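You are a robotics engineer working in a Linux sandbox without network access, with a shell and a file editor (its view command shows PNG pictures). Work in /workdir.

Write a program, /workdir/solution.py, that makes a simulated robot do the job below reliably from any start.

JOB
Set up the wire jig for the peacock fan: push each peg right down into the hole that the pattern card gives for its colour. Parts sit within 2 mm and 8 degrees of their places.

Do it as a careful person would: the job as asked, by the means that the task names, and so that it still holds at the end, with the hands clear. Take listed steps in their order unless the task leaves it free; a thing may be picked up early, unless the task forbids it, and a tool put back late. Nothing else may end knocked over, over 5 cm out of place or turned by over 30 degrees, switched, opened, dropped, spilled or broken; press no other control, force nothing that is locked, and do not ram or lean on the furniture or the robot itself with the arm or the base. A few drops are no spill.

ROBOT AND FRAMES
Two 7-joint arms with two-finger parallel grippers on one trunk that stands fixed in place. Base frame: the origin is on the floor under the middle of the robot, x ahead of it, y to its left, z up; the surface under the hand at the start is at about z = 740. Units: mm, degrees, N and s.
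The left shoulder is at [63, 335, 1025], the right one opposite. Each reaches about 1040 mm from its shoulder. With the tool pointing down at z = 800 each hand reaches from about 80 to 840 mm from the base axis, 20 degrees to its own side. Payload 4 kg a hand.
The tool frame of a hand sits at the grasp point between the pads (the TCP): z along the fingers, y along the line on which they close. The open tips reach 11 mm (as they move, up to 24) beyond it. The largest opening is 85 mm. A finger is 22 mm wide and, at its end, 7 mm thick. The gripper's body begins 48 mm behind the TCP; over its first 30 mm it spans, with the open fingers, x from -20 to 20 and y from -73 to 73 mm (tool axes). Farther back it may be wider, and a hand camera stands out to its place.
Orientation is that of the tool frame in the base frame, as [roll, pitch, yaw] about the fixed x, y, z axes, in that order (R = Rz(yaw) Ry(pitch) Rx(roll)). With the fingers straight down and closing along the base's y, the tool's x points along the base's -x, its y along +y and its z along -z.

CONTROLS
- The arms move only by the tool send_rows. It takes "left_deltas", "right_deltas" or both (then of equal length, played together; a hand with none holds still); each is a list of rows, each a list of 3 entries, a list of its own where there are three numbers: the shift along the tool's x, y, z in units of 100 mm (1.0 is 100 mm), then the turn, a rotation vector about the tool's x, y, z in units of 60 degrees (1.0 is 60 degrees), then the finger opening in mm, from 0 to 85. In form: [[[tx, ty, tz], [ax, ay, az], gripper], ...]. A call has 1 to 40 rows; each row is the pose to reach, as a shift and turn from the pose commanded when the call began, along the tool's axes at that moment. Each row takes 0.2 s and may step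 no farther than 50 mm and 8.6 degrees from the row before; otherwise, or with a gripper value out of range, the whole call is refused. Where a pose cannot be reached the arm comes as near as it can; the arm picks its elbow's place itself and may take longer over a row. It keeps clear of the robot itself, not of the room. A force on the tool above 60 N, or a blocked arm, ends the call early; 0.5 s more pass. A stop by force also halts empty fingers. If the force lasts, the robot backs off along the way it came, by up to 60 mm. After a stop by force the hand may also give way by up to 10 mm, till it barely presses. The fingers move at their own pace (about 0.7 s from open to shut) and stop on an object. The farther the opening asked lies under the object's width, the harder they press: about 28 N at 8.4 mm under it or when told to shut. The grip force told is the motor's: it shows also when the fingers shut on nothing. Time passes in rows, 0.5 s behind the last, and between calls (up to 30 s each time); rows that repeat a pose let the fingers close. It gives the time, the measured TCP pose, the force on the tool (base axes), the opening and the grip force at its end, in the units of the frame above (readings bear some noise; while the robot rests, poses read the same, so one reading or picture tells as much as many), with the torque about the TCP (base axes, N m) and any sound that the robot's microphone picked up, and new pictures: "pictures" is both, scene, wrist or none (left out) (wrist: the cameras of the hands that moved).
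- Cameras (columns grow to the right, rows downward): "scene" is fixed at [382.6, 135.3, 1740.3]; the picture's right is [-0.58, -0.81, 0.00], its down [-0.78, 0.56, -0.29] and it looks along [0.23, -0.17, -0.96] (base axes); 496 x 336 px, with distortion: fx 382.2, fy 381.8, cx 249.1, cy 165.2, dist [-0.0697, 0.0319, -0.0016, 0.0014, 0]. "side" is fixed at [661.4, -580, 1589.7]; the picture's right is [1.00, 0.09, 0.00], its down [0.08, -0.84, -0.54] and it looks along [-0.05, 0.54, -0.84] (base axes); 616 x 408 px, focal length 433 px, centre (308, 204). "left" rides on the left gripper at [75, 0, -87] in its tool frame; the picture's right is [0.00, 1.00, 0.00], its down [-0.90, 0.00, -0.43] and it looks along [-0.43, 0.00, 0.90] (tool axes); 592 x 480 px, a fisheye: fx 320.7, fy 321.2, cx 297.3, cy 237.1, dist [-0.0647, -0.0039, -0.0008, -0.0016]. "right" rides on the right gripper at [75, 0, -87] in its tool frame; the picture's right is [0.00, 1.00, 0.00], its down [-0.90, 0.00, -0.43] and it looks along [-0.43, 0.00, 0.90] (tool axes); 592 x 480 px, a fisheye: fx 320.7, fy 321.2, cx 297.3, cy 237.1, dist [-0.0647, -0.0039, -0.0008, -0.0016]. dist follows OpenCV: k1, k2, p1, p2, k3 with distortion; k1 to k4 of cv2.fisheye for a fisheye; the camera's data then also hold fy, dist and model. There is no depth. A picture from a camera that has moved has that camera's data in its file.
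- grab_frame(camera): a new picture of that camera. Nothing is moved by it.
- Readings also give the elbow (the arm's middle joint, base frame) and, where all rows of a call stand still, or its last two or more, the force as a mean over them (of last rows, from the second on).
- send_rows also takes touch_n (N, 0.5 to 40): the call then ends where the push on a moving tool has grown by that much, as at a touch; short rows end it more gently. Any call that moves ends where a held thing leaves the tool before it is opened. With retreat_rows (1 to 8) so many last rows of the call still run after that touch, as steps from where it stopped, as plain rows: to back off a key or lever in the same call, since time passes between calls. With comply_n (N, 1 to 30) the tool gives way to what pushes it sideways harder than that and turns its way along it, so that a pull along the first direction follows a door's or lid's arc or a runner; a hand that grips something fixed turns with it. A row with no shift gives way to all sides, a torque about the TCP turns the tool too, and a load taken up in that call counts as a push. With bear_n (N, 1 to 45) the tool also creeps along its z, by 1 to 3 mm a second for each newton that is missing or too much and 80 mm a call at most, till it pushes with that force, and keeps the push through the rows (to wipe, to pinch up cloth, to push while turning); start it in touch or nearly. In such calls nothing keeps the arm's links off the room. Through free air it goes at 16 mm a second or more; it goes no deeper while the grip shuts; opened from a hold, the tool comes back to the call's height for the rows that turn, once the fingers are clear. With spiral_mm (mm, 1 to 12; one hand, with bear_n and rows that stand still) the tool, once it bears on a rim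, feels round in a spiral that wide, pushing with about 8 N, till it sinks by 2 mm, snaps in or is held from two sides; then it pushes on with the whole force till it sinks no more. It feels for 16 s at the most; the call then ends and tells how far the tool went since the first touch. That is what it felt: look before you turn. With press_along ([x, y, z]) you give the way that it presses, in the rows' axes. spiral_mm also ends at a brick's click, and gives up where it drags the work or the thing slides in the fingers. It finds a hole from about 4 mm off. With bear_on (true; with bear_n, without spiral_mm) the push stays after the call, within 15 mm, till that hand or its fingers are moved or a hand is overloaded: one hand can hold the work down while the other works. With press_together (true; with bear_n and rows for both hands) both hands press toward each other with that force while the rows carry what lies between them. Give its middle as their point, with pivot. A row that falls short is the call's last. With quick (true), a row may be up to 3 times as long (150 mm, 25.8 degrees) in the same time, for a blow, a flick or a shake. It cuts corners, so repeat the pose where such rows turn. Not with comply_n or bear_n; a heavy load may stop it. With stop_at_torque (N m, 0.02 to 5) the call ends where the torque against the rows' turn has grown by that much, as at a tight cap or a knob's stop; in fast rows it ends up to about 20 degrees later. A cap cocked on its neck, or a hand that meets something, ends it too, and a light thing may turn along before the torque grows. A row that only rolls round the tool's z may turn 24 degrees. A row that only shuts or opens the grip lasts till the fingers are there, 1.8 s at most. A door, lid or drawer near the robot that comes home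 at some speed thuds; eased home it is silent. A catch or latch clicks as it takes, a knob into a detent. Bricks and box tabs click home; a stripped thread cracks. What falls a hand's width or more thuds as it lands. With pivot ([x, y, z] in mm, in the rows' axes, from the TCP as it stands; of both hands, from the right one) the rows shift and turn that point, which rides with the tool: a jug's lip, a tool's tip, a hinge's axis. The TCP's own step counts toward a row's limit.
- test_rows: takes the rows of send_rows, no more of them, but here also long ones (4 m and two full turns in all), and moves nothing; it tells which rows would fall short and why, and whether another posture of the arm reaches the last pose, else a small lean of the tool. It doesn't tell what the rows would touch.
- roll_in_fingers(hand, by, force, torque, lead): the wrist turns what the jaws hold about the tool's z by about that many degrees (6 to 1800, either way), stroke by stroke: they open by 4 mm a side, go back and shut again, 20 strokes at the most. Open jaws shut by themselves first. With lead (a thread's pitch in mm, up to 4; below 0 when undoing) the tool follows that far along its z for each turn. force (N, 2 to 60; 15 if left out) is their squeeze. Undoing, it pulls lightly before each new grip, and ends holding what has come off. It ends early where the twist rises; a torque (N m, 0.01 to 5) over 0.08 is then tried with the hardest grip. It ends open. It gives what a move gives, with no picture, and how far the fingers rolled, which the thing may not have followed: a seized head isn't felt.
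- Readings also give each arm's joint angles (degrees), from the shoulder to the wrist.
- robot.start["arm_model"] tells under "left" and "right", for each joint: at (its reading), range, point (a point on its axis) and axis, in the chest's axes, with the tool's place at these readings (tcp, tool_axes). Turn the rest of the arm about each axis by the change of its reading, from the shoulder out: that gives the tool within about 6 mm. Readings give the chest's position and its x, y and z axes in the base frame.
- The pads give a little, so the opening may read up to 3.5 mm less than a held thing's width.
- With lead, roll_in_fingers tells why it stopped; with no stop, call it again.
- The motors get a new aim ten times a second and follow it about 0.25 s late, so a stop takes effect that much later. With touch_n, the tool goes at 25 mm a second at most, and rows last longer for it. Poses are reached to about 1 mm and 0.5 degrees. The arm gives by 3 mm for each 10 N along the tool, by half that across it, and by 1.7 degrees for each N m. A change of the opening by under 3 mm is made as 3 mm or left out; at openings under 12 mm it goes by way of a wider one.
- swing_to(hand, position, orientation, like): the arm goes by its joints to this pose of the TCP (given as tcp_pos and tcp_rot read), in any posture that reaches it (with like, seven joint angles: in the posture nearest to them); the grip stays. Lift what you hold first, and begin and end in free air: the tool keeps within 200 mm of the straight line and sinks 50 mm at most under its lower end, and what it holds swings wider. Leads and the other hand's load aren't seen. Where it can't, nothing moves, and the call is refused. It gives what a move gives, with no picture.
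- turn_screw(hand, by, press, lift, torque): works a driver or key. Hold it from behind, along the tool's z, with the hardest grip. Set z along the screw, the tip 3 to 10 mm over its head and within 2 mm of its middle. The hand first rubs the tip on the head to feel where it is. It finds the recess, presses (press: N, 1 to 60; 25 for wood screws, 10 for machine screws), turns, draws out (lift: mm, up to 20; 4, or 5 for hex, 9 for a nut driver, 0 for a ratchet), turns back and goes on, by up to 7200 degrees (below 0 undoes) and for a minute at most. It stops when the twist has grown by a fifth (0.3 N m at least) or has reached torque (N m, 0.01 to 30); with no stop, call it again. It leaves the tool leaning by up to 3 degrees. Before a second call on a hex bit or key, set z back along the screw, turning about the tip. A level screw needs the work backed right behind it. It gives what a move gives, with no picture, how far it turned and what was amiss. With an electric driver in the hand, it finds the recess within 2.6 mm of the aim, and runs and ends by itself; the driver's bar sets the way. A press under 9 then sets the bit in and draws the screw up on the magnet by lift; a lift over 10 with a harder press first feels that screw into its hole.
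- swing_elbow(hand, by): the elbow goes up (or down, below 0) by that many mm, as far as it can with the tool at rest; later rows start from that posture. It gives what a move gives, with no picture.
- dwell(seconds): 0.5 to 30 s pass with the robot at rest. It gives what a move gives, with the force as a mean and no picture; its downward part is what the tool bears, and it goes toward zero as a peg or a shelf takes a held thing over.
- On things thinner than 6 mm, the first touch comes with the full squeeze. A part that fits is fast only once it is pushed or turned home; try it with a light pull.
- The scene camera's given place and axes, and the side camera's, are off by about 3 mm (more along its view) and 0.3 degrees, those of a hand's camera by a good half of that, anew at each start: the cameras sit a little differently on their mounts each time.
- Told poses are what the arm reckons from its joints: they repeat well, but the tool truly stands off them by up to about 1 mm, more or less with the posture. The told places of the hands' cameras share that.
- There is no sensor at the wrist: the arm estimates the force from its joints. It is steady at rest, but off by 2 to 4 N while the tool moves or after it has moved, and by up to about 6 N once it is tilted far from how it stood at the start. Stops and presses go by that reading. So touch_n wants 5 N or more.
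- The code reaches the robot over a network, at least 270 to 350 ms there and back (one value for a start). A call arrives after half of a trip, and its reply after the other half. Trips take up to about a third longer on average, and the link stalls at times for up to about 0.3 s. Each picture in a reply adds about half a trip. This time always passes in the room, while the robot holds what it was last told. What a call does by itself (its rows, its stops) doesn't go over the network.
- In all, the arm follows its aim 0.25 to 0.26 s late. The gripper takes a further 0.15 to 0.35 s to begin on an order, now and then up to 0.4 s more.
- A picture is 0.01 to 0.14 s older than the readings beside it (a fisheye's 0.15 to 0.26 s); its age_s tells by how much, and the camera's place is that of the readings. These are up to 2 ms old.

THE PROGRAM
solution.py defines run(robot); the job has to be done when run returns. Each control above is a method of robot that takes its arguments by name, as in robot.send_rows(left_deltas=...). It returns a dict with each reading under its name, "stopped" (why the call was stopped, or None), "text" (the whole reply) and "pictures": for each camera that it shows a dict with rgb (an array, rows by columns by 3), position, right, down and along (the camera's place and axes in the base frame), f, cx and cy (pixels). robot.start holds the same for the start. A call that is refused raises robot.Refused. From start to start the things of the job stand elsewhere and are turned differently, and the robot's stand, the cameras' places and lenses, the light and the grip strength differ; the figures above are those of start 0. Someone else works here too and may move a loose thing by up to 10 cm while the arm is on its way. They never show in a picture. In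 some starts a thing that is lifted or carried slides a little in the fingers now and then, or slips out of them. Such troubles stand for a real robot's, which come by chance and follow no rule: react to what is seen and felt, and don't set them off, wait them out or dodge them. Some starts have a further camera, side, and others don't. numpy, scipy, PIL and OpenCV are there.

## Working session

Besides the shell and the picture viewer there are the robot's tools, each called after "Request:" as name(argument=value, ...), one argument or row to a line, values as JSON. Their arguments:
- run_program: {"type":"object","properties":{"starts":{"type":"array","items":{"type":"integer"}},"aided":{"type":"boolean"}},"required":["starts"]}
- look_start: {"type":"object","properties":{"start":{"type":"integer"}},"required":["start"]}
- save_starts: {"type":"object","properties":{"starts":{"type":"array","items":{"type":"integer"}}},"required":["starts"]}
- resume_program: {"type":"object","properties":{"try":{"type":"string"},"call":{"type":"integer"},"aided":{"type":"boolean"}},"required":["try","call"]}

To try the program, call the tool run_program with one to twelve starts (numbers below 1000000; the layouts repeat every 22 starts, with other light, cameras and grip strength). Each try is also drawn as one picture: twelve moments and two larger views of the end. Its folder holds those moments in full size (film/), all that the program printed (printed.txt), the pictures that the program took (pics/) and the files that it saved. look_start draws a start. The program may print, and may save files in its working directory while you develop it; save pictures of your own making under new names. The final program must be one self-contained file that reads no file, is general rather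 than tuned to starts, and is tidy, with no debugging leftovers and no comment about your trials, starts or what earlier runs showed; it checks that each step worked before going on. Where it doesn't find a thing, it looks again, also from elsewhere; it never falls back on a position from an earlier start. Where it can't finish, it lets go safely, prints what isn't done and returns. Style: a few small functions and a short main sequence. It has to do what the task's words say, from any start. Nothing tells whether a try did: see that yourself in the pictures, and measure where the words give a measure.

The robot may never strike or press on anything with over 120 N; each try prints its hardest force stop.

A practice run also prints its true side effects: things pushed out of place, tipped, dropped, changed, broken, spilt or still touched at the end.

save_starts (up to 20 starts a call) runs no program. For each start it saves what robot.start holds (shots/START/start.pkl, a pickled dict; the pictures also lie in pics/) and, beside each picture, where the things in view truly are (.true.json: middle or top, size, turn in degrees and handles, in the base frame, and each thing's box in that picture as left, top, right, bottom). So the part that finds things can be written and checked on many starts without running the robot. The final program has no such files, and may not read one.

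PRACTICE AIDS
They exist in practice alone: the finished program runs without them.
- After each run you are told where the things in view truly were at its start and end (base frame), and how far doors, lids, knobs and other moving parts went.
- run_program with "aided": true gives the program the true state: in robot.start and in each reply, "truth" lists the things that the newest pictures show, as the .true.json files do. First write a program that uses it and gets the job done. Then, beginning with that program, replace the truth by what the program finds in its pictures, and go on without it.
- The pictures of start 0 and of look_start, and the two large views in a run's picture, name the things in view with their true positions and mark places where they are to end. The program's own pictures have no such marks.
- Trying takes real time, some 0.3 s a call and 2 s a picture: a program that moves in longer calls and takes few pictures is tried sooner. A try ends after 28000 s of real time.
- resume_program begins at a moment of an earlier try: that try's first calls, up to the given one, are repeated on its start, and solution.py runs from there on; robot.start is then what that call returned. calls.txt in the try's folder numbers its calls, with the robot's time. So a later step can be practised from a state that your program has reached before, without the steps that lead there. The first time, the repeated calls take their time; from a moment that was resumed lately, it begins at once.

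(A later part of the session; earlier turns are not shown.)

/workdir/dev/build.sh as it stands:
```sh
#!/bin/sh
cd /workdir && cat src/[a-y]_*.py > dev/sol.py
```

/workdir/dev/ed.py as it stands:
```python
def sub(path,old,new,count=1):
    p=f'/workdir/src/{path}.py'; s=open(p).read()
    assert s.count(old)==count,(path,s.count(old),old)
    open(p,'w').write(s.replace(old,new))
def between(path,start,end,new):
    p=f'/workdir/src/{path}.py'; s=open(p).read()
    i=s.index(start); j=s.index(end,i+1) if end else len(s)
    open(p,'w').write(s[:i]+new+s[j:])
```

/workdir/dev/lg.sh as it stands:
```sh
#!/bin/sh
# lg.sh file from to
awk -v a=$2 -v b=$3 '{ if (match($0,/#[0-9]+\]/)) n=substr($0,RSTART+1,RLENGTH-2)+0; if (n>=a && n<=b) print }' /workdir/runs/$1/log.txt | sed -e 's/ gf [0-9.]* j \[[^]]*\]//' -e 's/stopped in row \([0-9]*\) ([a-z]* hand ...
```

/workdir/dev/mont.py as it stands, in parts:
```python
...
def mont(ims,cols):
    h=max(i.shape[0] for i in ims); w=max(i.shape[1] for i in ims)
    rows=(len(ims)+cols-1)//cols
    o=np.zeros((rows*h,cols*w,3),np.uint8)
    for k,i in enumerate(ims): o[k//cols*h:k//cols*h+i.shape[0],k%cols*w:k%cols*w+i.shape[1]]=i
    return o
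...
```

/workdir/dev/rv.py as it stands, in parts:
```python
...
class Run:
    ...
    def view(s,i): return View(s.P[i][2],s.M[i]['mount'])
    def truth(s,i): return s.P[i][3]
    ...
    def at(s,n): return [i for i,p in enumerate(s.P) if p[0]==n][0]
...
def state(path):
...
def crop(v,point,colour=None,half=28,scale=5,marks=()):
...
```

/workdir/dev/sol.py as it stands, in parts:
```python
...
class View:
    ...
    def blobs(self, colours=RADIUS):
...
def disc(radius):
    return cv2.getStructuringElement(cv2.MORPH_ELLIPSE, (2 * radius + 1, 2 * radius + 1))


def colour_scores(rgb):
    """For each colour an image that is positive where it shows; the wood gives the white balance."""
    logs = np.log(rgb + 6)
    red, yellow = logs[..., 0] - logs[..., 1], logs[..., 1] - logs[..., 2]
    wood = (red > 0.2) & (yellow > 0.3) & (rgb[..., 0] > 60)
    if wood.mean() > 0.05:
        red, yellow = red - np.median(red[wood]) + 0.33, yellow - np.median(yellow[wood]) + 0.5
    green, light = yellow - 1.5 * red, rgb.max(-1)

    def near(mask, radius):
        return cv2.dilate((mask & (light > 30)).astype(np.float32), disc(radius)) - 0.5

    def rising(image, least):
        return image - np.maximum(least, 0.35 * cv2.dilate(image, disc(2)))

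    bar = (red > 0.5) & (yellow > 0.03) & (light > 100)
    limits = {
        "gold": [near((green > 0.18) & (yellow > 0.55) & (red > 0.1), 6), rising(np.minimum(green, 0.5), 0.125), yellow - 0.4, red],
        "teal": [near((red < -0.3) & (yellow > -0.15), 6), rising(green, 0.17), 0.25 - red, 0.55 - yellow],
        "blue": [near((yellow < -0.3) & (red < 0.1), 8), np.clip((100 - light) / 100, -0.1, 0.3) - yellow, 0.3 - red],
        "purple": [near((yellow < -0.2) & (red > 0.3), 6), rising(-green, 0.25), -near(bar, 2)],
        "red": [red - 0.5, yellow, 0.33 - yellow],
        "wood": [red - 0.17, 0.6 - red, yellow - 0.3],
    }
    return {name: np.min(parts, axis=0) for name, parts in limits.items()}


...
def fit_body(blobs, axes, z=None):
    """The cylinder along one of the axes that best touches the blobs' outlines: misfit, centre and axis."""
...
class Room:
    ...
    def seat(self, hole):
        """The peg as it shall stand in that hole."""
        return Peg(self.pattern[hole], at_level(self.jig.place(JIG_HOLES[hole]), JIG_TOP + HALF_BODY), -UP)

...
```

```bash
cd /workdir && cat > dev/t_b.py <<'EOF'
import sys; sys.path.insert(0,'/workdir/dev')
from t_sets import *
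ims=[]
for name,n in (('011_start13',232),('011_start14',369),('011_start18',233),('011_start20',166)):
    R=Run(name); i=R.at(n); v=R.view(i); arm,room,_=state(f'/workdir/runs/{name}/state_push_home_{n}.pkl'); p=room.seat(22)
    for b in v.blobs(['blue']):
        way=p.centre-b.eye; print(name,round(norm(np.cross(way,b.ray)),1),round(b.size*(way@b.ray),1),np.round(fit_body([b],p.axis[None],765)[0],2))
    ims.append(crop(v,p.centre,'blue',half=70,scale=3))
cv2.imwrite('/workdir/tmp/a.png',mont(ims,4))
EOF
timeout 100 python3 dev/t_b.py; dev/lg.sh 011_start14 560 590 250 | grep -v TRUE; echo; dev/lg.sh 011_start17 140 153 250 | grep -v TRUE; echo;  dev/lg.sh 011_start18 462 474 250 | grep -v TRUE
```

```text
011_start13 1.7 18.0 1.17
011_start14 1.3 17.9 1.12
011_start18 1.2 18.1 1.13
011_start20 0.6 18.1 1.19
[958 #560] pic 134 right
[960 #561] r 2 [681.1, -226.6, 852.6] 6.0/26.5/0.1 F [1.2, 0.6, -2.0] w 85.1 
[960 #562] pic 135 right
[960 #562] < find_blocks (Board((688.1-310.2j),87.7))
[960 #562] < examine teal[744.8, -260.7, 767.0]UPR
[960 #562] < choose_place Reach([639.1, -73.0, 784.6]@23/15/0 op34 held teal[-1.0, 0.0, 20.0]ax[-0.26, 0.0, 0.97] peg teal[643.0, -71.4, 765.0]UPR)
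[960 #562] < choose_grasp (Reach([740.7, -261.2, 786.6]@8/15/0 op34 held teal[-1.0, 0.0, 20.0]ax[-0.26, 0.0, 0.97] peg teal[744.8, -260.7, 767.0]UPR), seats)
[960 #562] > take right teal[744.8, -260.7, 767.0]UPR Reach([740.7, -261.2, 786.6]@8/15/0 op34 held teal[-1.0, 0.0, 20.0]ax[-0.26, 0.0, 0.97] peg teal[744.8, -260.7, 767.0]UPR)
[962 #563] r 2 [741.4, -260.4, 841.1] 7.7/14.9/0.1 F [1.3, 1.5, -1.9] w 85.1 
[962 #564] pic 136 right
[962 #564] < find_again teal[745.6, -260.6, 767.0]UPR
[964 #565] r 3 [741.2, -260.4, 841.3] 7.7/15.0/-0.1 F [1.6, 1.4, -2.0] w 33.9 
[965 #566] r 1 [741.2, -261.4, 826.4] 7.7/15.0/0.0 F [1.6, 2.3, -0.3] w 33.9 
[968 #567] r 10 {'touch_n': 7} [741.5, -260.7, 785.8] 7.2/14.9/0.0 F [0.6, 0.8, -0.2] w 33.9 
[970 #568] r 3 [741.9, -261.1, 785.8] 7.2/14.9/-0.1 F [0.5, 0.2, 0.3] w 21.8 
[972 #569] r 4 [741.6, -261.4, 801.4] 7.7/14.9/0.0 F [1.9, 1.5, -0.8] w 21.8 
[973 #570] r 3 [740.9, -261.2, 841.6] 7.7/14.9/-0.1 F [2.3, 2.2, -0.8] w 21.8 
[973 #570] > push_home right 
[976 #571] r 8 [670.6, -78.4, 841.2] 22.9/15.0/-0.2 F [0.3, 0.7, -0.3] w 21.8 
[976 #572] HELD teal true-est tool [-0.4, -1.0, 1.3] base [-0.4, 0.9, -1.4] tilt 0 est 0
[976 #572] pic 137 right
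[976 #572] < find_jig Board((707.6-61.6j),98.1)
[976 #572] < choose_place Reach([638.5, -72.5, 783.8]@23/15/0 op34 held teal[-0.9, 0.0, 19.2]ax[-0.26, 0.0, 0.97] peg teal[642.3, -70.9, 765.0]UPR)
[978 #573] r 2 [638.4, -72.4, 838.7] 22.3/15.0/0.0 F [1.6, 2.1, -0.8] w 21.8 
[979 #574] r 1 [638.6, -72.0, 823.9] 22.3/15.0/0.0 F [1.1, -0.5, -1.5] w 21.8 
[981 #575] r 7 {'touch_n': 7} [638.4, -71.8, 797.6] 22.3/14.9/0.0 F [1.3, 0.5, -0.2] w 21.8 
[983 #576] r 10 {'touch_n': 5} [639.0, -71.9, 794.0] 22.3/14.9/0.0 F [1.0, -0.3, -1.0] w 21.8 ["TOUCH 7
[985 #577] r 4 {'bear_n': 10} [639.7, -71.6, 794.1] 22.3/15.2/0.0 F [-1.4, -1.0, 11.1] w 21.8 
[1002 #578] r 4 {'bear_n': 20, 'spiral_mm': 5} [639.3, -65.2, 794.0] 22.5/15.3/0.1 F [-1.5, -0.6, 6.9] w 21.8 ['the right tool went since the first touch: [-0.3, 6.3, 0.0]']
[1002 #578] !! push_home Trouble('the teal peg did not go into G5')
[1002 #578] > recover left 
[1002 #578] > recover right 
[1003 #579] r 3 [639.0, -66.9, 843.9] 22.4/15.1/0.1 F [0.6, 1.0, -0.4] w 21.8 
[1003 #579] > put_down right stands
[1003 #579] < choose_place Reach([406.8, -72.5, 779.8]@38/15/0 op34 held teal[-0.9, 0.0, 19.2]ax[-0.26, 0.0, 0.97] peg teal[410.0, -70.0, 761.0]UPR)
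[1006 #580] r 10 [406.2, -74.0, 834.3] 37.3/14.8/0.3 F [0.7, 0.3, 0.2] w 21.8 
[1008 #581] r 10 {'touch_n': 7} [407.0, -72.7, 785.1] 37.4/14.9/-0.1 F [0.8, 2.4, -0.2] w 21.8 
[1011 #582] r 15 {'touch_n': 5} [407.5, -72.8, 780.0] 37.4/14.9/-0.1 F [3.2, -0.4, -1.0] w 21.8 ["TOUCH 8
[1011 #582] > let_go right 34.0
[1013 #583] r 3 [407.5, -72.8, 780.0] 37.4/14.9/-0.1 F [3.3, -0.3, -1.3] w 34.6 
[1014 #584] r 3 [407.1, -73.3, 835.2] 37.4/14.9/-0.1 F [1.6, 0.3, -2.1] w 34.6 
[1016 #585] r 3 [407.1, -72.8, 835.1] 37.4/14.9/-0.1 F [2.2, 0.8, -2.6] w 85.1 
[1016 #585] < put_down teal[410.0, -70.0, 761.0]UPR
[1017 #586] r 1 [407.5, -73.2, 850.0] 37.4/14.9/-0.1 F [1.7, 1.6, -0.8] w 85.1 
[1017 #586] > survey (left, right) (28.19077862357725-10.260604299770065j)
[1020 #587] r 7 [430.9, -335.3, 949.9] 0.3/0.2/0.0 F [-0.3, 0.0, -0.8] w 85.1 
[1021 #588] l 2 [384.8, 360.5, 1023.3] 4.7/4.9/0.0 F [-0.5, 0.8, 2.1] w 85.1 
[1021 #589] pic 138 left
[1024 #590] l 6 [637.3, 365.3, 1010.3] 3.0/24.6/0.3 F [-2.5, -0.7, 1.2] w 85.1 

[269 #140] r 1 [625.4, -263.7, 836.9] 7.7/15.1/0.0 F [1.3, -4.5, 0.7] w 25.7 
[272 #141] r 11 {'touch_n': 7} [625.5, -263.6, 796.3] 7.7/15.0/0.0 F [0.9, -5.3, 0.4] w 25.7 
[274 #142] r 3 [625.6, -263.6, 796.7] 7.7/15.1/0.0 F [0.8, -5.4, 0.7] w 13.7 
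[275 #143] r 4 [625.7, -264.0, 811.8] 7.2/15.1/0.0 F [-1.1, -2.6, 1.9] w 13.7 
[276 #144] r 2 [625.4, -263.2, 852.2] 7.2/15.0/0.0 F [-1.3, -2.4, 1.0] w 13.7 
[276 #144] > push_home right 
[280 #145] r 10 [648.4, -33.8, 840.1] 27.2/15.1/0.1 F [-2.0, -5.6, 2.1] w 13.7 
[280 #146] HELD gold true-est tool [-3.5, 1.0, 9.2] base [-0.5, -1.3, -9.8] tilt 2 est 0
[280 #146] pic 37 right
[280 #146] < find_jig Board((683.7-13.5j),-90.0)
[280 #146] < choose_place Reach([679.5, -59.3, 784.3]@23/15/0 op26 held gold[-0.6, 0.0, 19.8]ax[-0.26, 0.0, 0.97] peg gold[683.7, -57.5, 765.0]UPR)
[282 #147] r 2 [679.1, -59.6, 838.9] 22.4/14.9/0.0 F [-3.0, -3.7, 2.9] w 13.7 
[283 #148] r 1 [679.5, -59.3, 824.3] 22.5/14.9/0.0 F [-1.5, -3.0, 1.0] w 13.7 
[285 #149] r 7 {'touch_n': 7} [679.9, -59.2, 798.2] 22.4/14.9/0.0 F [0.0, -3.2, 1.9] w 13.7 
[287 #150] r 10 {'touch_n': 5} [679.8, -59.3, 794.6] 22.4/15.1/-0.1 F [0.3, -3.2, 2.9] w 13.7 ["TOUCH 7
[289 #151] r 4 {'bear_n': 10} [680.2, -59.0, 794.5] 22.4/15.5/-0.1 F [-0.4, -4.2, 9.8] w 13.7 
[306 #152] r 4 {'bear_n': 20, 'spiral_mm': 5} [681.4, -59.0, 792.0] 20.2/14.5/-0.2 F [-11.6, -8.8, 10.8] w 14.0 ['the right tool went since the first touch: [1.1, 0.0, -2.4]']
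[306 #152] !! push_home Trouble('the gold peg did not go into D7')
[306 #152] > recover left 
[306 #152] > recover right 
[307 #153] r 3 [683.5, -56.5, 841.9] 20.3/14.9/0.1 F [0.2, -3.9, -0.7] w 14.0 
[307 #153] > put_down right stands
[307 #153] < choose_place Reach([406.4, -72.8, 780.3]@38/15/0 op26 held gold[-0.6, 0.0, 19.8]ax[-0.26, 0.0, 0.97] peg gold[410.0, -70.0, 761.0]UPR)

[828 #462] r 11 {'touch_n': 7} [527.4, -73.2, 780.8] 30.1/14.8/-0.1 F [-0.5, 0.7, 1.4] w 34.0 
[830 #463] r 3 [526.7, -73.9, 781.0] 30.0/15.2/0.0 F [0.0, 0.6, 2.1] w 21.7 
[831 #464] r 3 [526.5, -73.8, 796.0] 30.0/15.2/0.0 F [1.3, -0.4, 1.1] w 21.7 
[832 #465] r 2 [526.9, -73.7, 835.6] 30.0/15.2/0.0 F [0.5, 0.2, 1.6] w 21.7 
[832 #465] > push_home right 
[834 #466] r 6 [646.7, -34.4, 840.3] 27.2/15.0/-0.2 F [-0.5, -2.3, -1.8] w 21.7 
[834 #467] HELD teal true-est tool [1.9, 1.1, -0.0] base [2.1, -0.1, 0.5] tilt 2 est 0
[834 #467] pic 102 right
[834 #467] < find_jig Board((684.8-16.1j),-89.8)
[834 #467] < choose_place Reach([681.7, -105.0, 784.8]@15/15/0 op34 held teal[-1.7, 0.0, 20.0]ax[-0.26, 0.0, 0.97] peg teal[685.1, -104.1, 765.0]UPR)
[837 #468] r 4 [681.8, -104.9, 839.0] 14.5/14.9/0.4 F [1.1, 3.0, -0.1] w 21.7 
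[838 #469] r 1 [682.2, -104.7, 825.6] 15.2/15.2/-0.2 F [1.5, 1.7, 1.1] w 21.7 
[840 #470] r 7 {'touch_n': 7} [681.2, -105.2, 798.3] 15.0/15.0/0.0 F [0.5, 0.5, 1.2] w 21.7 
[842 #471] r 10 {'touch_n': 5} [681.9, -105.0, 795.2] 15.0/14.9/0.0 F [-0.4, 1.3, 0.4] w 21.7 ["TOUCH 7
[844 #472] r 4 {'bear_n': 10} [682.0, -104.8, 795.2] 15.0/15.3/0.0 F [-2.7, 0.6, 10.1] w 21.7 
[861 #473] r 4 {'bear_n': 20, 'spiral_mm': 5} [684.7, -99.5, 795.0] 15.0/15.2/0.2 F [-3.2, 0.6, 6.8] w 21.7 ['the right tool went since the first touch: [2.8, 5.4, -0.1]']
[861 #473] !! push_home Trouble('the teal peg did not go into D9')
[861 #473] > recover left 
[861 #473] > recover right 
[862 #474] r 3 [684.4, -101.4, 843.9] 15.0/14.9/0.0 F [-0.3, -0.7, -0.5] w 21.7 
[862 #474] > put_down right stands
[862 #474] < choose_place Reach([407.2, -72.2, 780.8]@38/15/0 op34 held teal[-1.7, 0.0, 20.0]ax[-0.26, 0.0, 0.97] peg teal[410.0, -70.0, 761.0]UPR)
```

View /workdir/tmp/a.png

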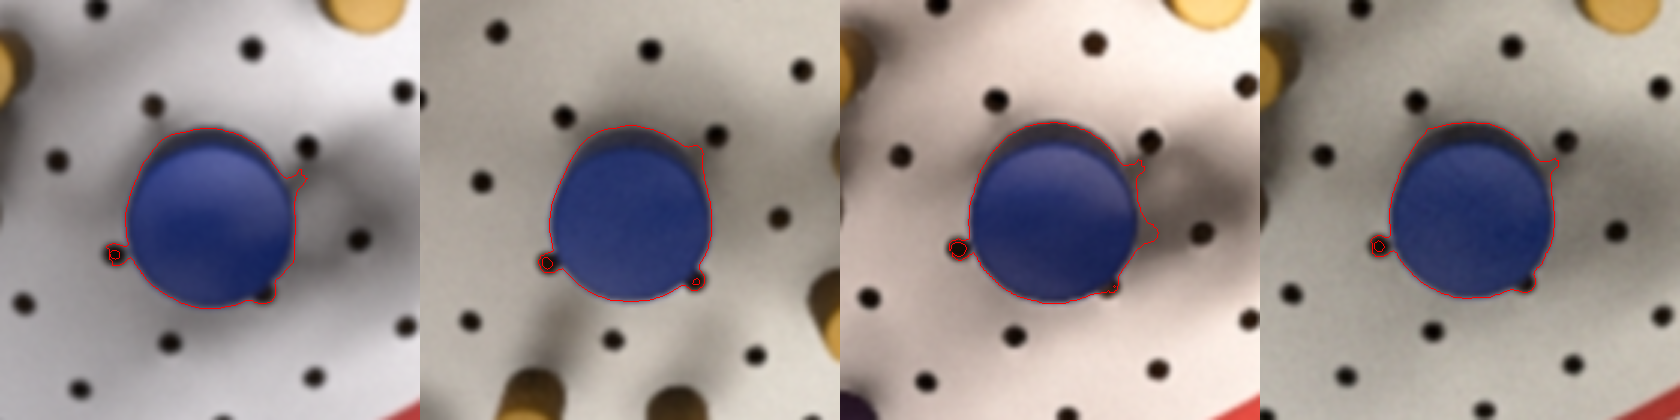

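```bash
cd /workdir && python3 - <<'EOF'
import sys; sys.path.insert(0,'/workdir/dev')
from ed import *
sub('b_vision','''        "blue": [near((yellow < -0.3) & (red < 0.1), 8), np.clip((100 - light) / 100, -0.1, 0.3) - yellow, 0.3 - red],''',
'''        "blue": [near((yellow < -0.3) & (red < 0.1), 8), np.clip((100 - light) / 100, -0.1, 0.3) - yellow, 0.3 - red,
                 np.maximum(cv2.dilate(yellow, disc(8)) - 0.25, -0.15) - yellow],''')
EOF
dev/build.sh; timeout 100 python3 dev/t_b.py; cat > dev/t_err.py <<'EOF'
import sys,re,glob; sys.path.insert(0,'/workdir/dev')
from t_sets import *
from collections import defaultdict
for d in sorted(sum((glob.glob(f'/workdir/runs/{a}*') for a in sys.argv[1:]),[])):
    name=d[14:]; R=Run(name); E=defaultdict(list); i=None; ctx=None
    for l in open(d+'/log.txt'):
        m=re.search(r'\] *> (\w+)',l)
        if m and m.group(1)!='let_go': ctx=m.group(1)
        m=re.search(r'pic (\d+) (\w+)',l)
        if m: i=int(m.group(1)); cam=m.group(2)
        m=re.search(r'< find_jig Board\(\(?([^,]*j)\)?,(.*)\)',l)
        if m and ctx=='push_home':
            t=[t for t in R.truth(i) if t['name']=='wire jig'][0]; e=complex(m.group(1))-complex(*t['centre'][:2]); E[cam,'jig'].append((e.real,e.imag))
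        m=re.search(r'< (find_again|examine) (\w+)\[(.*)\]ax\[-0.0, -0.0, -1.0',l)
        if m:
            c=np.array(eval(m.group(3))); T=[np.array(t['centre'])+(0,0,5) for t in R.truth(i) if t['name']=='jig peg']
            if T:
                t=min(T,key=lambda t:norm(t-c))
                if norm(t-c)<14: E[cam,m.group(1)+('_seat' if ctx=='push_home' else '')].append((c-t)[:2]); 
                if abs(c-t)[2]>2 and m.group(1)=='examine': print('   Z',l[:90].strip(),t)
        m=re.search(r'HELD .* base (\[.*\]) tilt \d+ est 0',l)
        if m: E[cam2 if 0 else None,'held'].append(eval(m.group(1))[:2]); last=E[None,'held'].pop(); pend=last
        if ' pic ' in l and 'pend' in dir() and pend is not None: E[cam,'held'].append(-np.array(pend)); pend=None
        m=re.search(r'< mount_error (.*\])',l)
        if m: E[cam,'mount']=[eval(m.group(1))]
    for cam in('left','right'):
        print(name[9:],cam[0],*[f"{k} {np.mean(E[cam,k],0).round(1)}" for k in('jig','examine','find_again','find_again_seat','held') if E[cam,k]],'mount',E[cam,'mount'][0])
EOF
timeout 500 python3 dev/t_err.py 011
```

```text
011_start13 2.6 16.7 0.82
011_start14 2.1 16.8 0.74
011_start18 2.2 16.6 1.01
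011_start20 1.3 16.3 0.51
13 l jig [-0.4 -0.4] examine [-0.  -0.7] find_again [-0.1 -0.7] find_again_seat [-0.6 -0.4] held [-0.3 -0.4] mount [-0.18, -1.97, 4.9, -0.02, -0.05, -0.01]
13 r jig [0.7 0.2] examine [0.7 0.2] find_again [0.9 0.3] find_again_seat [0.7 0.3] held [1.  0.4] mount [-0.26, 2.05, 3.37, 0.06, 0.04, 0.12]
14 l jig [ 0.8 -0. ] examine [0.9 0.3] find_again [0.8 0.3] find_again_seat [0.4 0.3] held [0.8 0. ] mount [1.85, 0.79, -2.66, 0.05, -0.02, -0.04]
14 r jig [-0.8  1. ] examine [-0.7  0.8] find_again [-0.5  1.1] find_again_seat [-0.8  0.8] held [-0.4 -0.7] mount [-0.74, 1.34, -0.93, -0.13, 0.17, -0.02]
15 l jig [0.5 0.4] examine [0.3 0.5] find_again [0.6 0.4] find_again_seat [0.3 0.1] held [ 0.8 -0.1] mount [-0.21, -1.35, 0.43, -0.13, 0.16, -0.01]
15 r jig [-0.9 -0.6] examine [-1.1 -0.5] find_again [-0.8 -0.4] find_again_seat [-1.2 -0.5] held [-0.2 -0.6] mount [1.23, 1.44, -1.81, -0.08, 0.11, 0.03]
   Z [304 #154] < examine gold[703.2, 96.0, 766.5]ax[-0.0, -0.0, -1.0] cpu0.3 [704.  96. 761.]
16 l jig [-0.2 -0.1] examine [-0.3 -0.6] find_again [-0.1 -0.5] find_again_seat [-0.5 -0.4] held [-0.1 -0.1] mount [-0.15, 0.87, 1.01, -0.22, 0.01, 0.02]
16 r jig [ 1.  -0.6] examine [ 0.8 -0.6] find_again [ 1.1 -0.6] find_again_seat [ 0.9 -0.8] held [ 1.1 -0. ] mount [1.86, 1.33, 0.65, 0.01, 0.34, 0.01]
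   Z [262 #136] < examine gold[629.5, -263.6, 777.0]ax[-0.0, -0.0, -1.0] cpu0.3 [ 630. -265.  767.]
17 l jig [0.8 0.1] examine [ 1.  -0.2] find_again [ 0.7 -0.1] find_again_seat [0.4 0.1] held [ 0.7 -0.8] mount [-1.3, -1.8, -0.87, -0.09, -0.04, -0.07]
17 r jig [-1.   1.6] examine [-0.9  1.4] find_again [-0.7  1.5] find_again_seat [-1.3  1.3] held [-0.5  0.5] mount [0.04, 1.0, -3.52, -0.05, 0.13, -0.07]
18 l jig [0.  0.6] examine [0.2 0.2] find_again [0.3 0.2] find_again_seat [-0.4  0.4] held [0.4 0.1] mount [0.61, -1.35, 4.38, -0.01, 0.28, -0.06]
18 r jig [-0.4 -0.8] examine [-0.5 -1. ] find_again [-0.3 -1.1] find_again_seat [-0.3 -1.1] held [-0.6  0.2] mount [-0.51, 0.94, 0.27, 0.26, 0.26, -0.06]
   Z [143 #73] < examine gold[724.1, 73.4, 767.1]ax[-0.0, -0.0, -1.0] cpu0.2 [726.  74. 761.]
19 l jig [-0.8 -0.6] examine [-1.  -0.8] find_again [-0.7 -0.7] find_again_seat [-1.1 -0.2] held [-0.2 -0.4] mount [-0.42, -1.04, 0.06, 0.02, -0.17, 0.25]
19 r jig [-0.4 -1.2] examine [-0.7 -1.1] find_again [-0.6 -1.2] find_again_seat [-0.9 -1.3] held [-0.7 -0.3] mount [0.17, -0.85, 2.01, -0.16, 0.28, 0.08]
20 l jig [-0.4 -0.5] examine [ 0.1 -0.8] find_again [ 0.1 -0.6] find_again_seat [-0.5 -0.5] held [ 0.1 -0.3] mount [0.16, -0.88, -1.93, 0.14, -0.0, 0.24]
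20 r jig [0.3 0.5] examine [0.2 0.2] find_again [0.4 0.2] find_again_seat [0.4 0.4] held [0.3 0.1] mount [1.23, 3.25, -1.83, -0.06, 0.12, -0.01]
```

```bash
cd /workdir && cat > dev/t_off.py <<'EOF'
import sys,re,glob,numpy as np
from scipy.spatial.transform import Rotation
for d in sorted(sum((glob.glob(f'/workdir/runs/{a}*') for a in sys.argv[1:]),[])):
    O={'l':[],'r':[]}; ctx=None
    for l in open(d+'/log.txt'):
        m=re.search(r'\] *> (\w+) (\w)',l)
        if m:
            if m.group(1)=='let_go' and ctx=='push_home': O[m.group(2)].append(f'{kind}({e[0]:.1f},{e[1]:.1f})')
            ctx=m.group(1); kind='.'
        m=re.search(r'< choose_place Reach\((\[.*?\])@.* held \w+(\[.*?\])ax(\[.*?\]) peg \w+(\[.*?\])',l)
        if m: pos,hc,ha,pc=(np.array(eval(x)) for x in m.groups())
        m=re.search(r'send_ \w \d+ (\{.*?\}) (\[.*?\]) (\S+)/(\S+)/(\S+)',l)
        if m and ctx=='push_home':
            if 'spiral' in m.group(1): kind='S'
            elif "'bear_n': 10" in m.group(1): kind='p'
            y,le,r=map(float,m.groups()[2:]); A=Rotation.from_euler('xyz',[180+r,-le,y],degrees=True).as_matrix()
            e=np.array(eval(m.group(2)))+A@(hc+16*ha)-pc
    for k in O: print(d[23:],k,' '.join(O[k]))
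EOF
python3 dev/t_off.py 011; dev/lg.sh 011_start17 130 139 250
```

```text
13 l .(0.0,-0.3) p(0.4,0.3) .(0.5,-0.2) S(0.7,-0.2) .(0.5,0.2) .(0.7,0.1) .(0.1,-0.0)
13 r .(0.3,-0.1) .(1.1,0.6) .(0.4,0.5) .(1.2,0.7) .(1.7,0.9) .(1.0,1.1) .(0.4,0.2)
14 l .(1.2,0.1) .(-0.2,-0.4) .(0.4,-0.1) .(0.0,-0.2) .(0.6,-0.3) .(0.9,0.4) S(-0.1,-0.5)
14 r S(0.7,-0.9) .(1.2,-0.4) S(0.8,-0.8) S(0.9,-0.9) p(0.7,-0.5) .(1.5,-0.0) S(-0.1,-1.1)
15 l .(1.0,-0.2) p(1.0,-0.8) p(0.2,0.2) S(0.6,-1.8) .(0.5,-0.5) .(0.1,-0.1) p(0.0,0.1)
15 r .(0.7,0.5) .(0.9,0.5) p(0.3,-0.7) .(1.3,0.5) .(0.4,0.2) .(0.9,0.4) p(0.4,-0.2)
16 l S(1.3,-0.8) S(2.0,-1.0) .(1.7,-0.4) p(1.3,-0.9) .(0.8,-0.2) .(0.6,-0.2) .(1.0,-0.7)
16 r .(1.9,0.9) .(1.4,1.6) S(2.8,2.3) S(2.3,2.4) .(1.3,1.2) .(0.6,1.2) S(0.3,1.3)
17 l .(0.6,-0.2) .(-0.1,-0.2) .(0.3,-0.3) .(0.6,-0.8) .(0.8,-0.6) S(-0.0,-0.6) S(0.3,-0.6)
17 r S(2.3,-0.3) S(0.7,-1.3) S(2.1,-0.9) p(0.5,-0.7) .(1.1,-0.7) .(1.0,-0.1) .(0.4,-0.4)
18 l .(0.3,-0.1) p(0.8,-0.5) .(1.0,-0.3) .(0.9,-0.8) .(0.8,-0.5) .(0.6,-0.5) .(0.0,-0.3)
18 r S(0.5,1.1) p(0.5,1.2) p(0.4,1.2) .(1.2,0.9) S(0.1,1.4) .(-0.6,0.6) .(0.1,0.6)
19 l p(0.8,-0.4) S(0.5,-0.6) .(0.6,-0.1) .(1.0,-0.8) p(0.6,1.0) p(0.4,-1.0) p(-0.1,-0.0)
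19 r S(2.8,1.9) p(0.7,1.8) p(0.3,1.2) .(1.3,1.4) p(0.3,0.6) .(0.1,1.1) S(0.3,0.9)
20 l .(1.3,0.7) .(1.8,-0.4) .(0.5,-0.3) p(0.7,0.2) .(0.2,0.5) .(0.1,0.2) .(0.4,0.2)
20 r .(0.4,0.2) .(0.5,0.2) .(0.5,0.1) .(0.3,-0.1) .(0.9,-0.0) .(0.3,0.7) .(0.5,-0.0)
[255 #130] l 3 [704.6, 9.2, 839.0] -30.2/15.0/-0.2 F [1.7, 0.4, 0.3] w 84.6 
[255 #131] pic 33 left
[255 #131] TRUE jig peg 14.0 [707.0, 7.0, 760.0] yaw 123.0 tilt 0
[255 #131] < find_again gold[707.1, 7.3, 765.0]UPR
[258 #132] l 10 [429.4, 334.3, 952.2] 0.2/-0.2/-0.1 F [2.1, 0.4, -0.1] w 84.6 
[258 #132] > examine right gold[629.9, -263.4, 767.0]UPR
[260 #133] r 5 [585.7, -308.9, 859.3] 7.2/20.0/0.1 F [1.4, -3.7, 1.6] w 85.0 
[260 #134] pic 34 right
[262 #135] r 2 [575.2, -229.9, 859.2] 7.1/20.1/0.0 F [-1.4, -4.8, 1.3] w 85.0 
[262 #136] pic 35 right
[262 #136] < find_blocks (Board((684.6-263.6j),89.9))
[262 #136] < examine gold[629.5, -263.6, 777.0]UPR
[262 #136] < choose_place Reach([681.5, -60.5, 784.6]@23/15/0 op26 held gold[-1.0, 0.0, 20.0]ax[-0.26, 0.0, 0.97] peg gold[685.4, -58.9, 765.0]UPR)
[262 #136] < choose_grasp (Reach([625.3, -264.1, 796.6]@8/15/0 op26 held gold[-1.0, 0.0, 20.0]ax[-0.26, 0.0, 0.97] peg gold[629.5, -263.6, 777.0]UPR), seats)
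[262 #136] > take right gold[629.5, -263.6, 777.0]UPR Reach([625.3, -264.1, 796.6]@8/15/0 op26 held gold[-1.0, 0.0, 20.0]ax[-0.26, 0.0, 0.97] peg gold[629.5, -263.6, 777.0]UPR)
[265 #137] r 2 [625.9, -263.7, 851.1] 7.7/15.1/0.0 F [-0.4, -2.1, 0.7] w 85.0 
[265 #138] pic 36 right
[265 #138] < find_again gold[630.0, -263.2, 777.0]UPR
[268 #139] r 3 [625.1, -263.8, 851.3] 7.7/15.1/0.0 F [-0.3, -2.3, 1.3] w 25.7 
```

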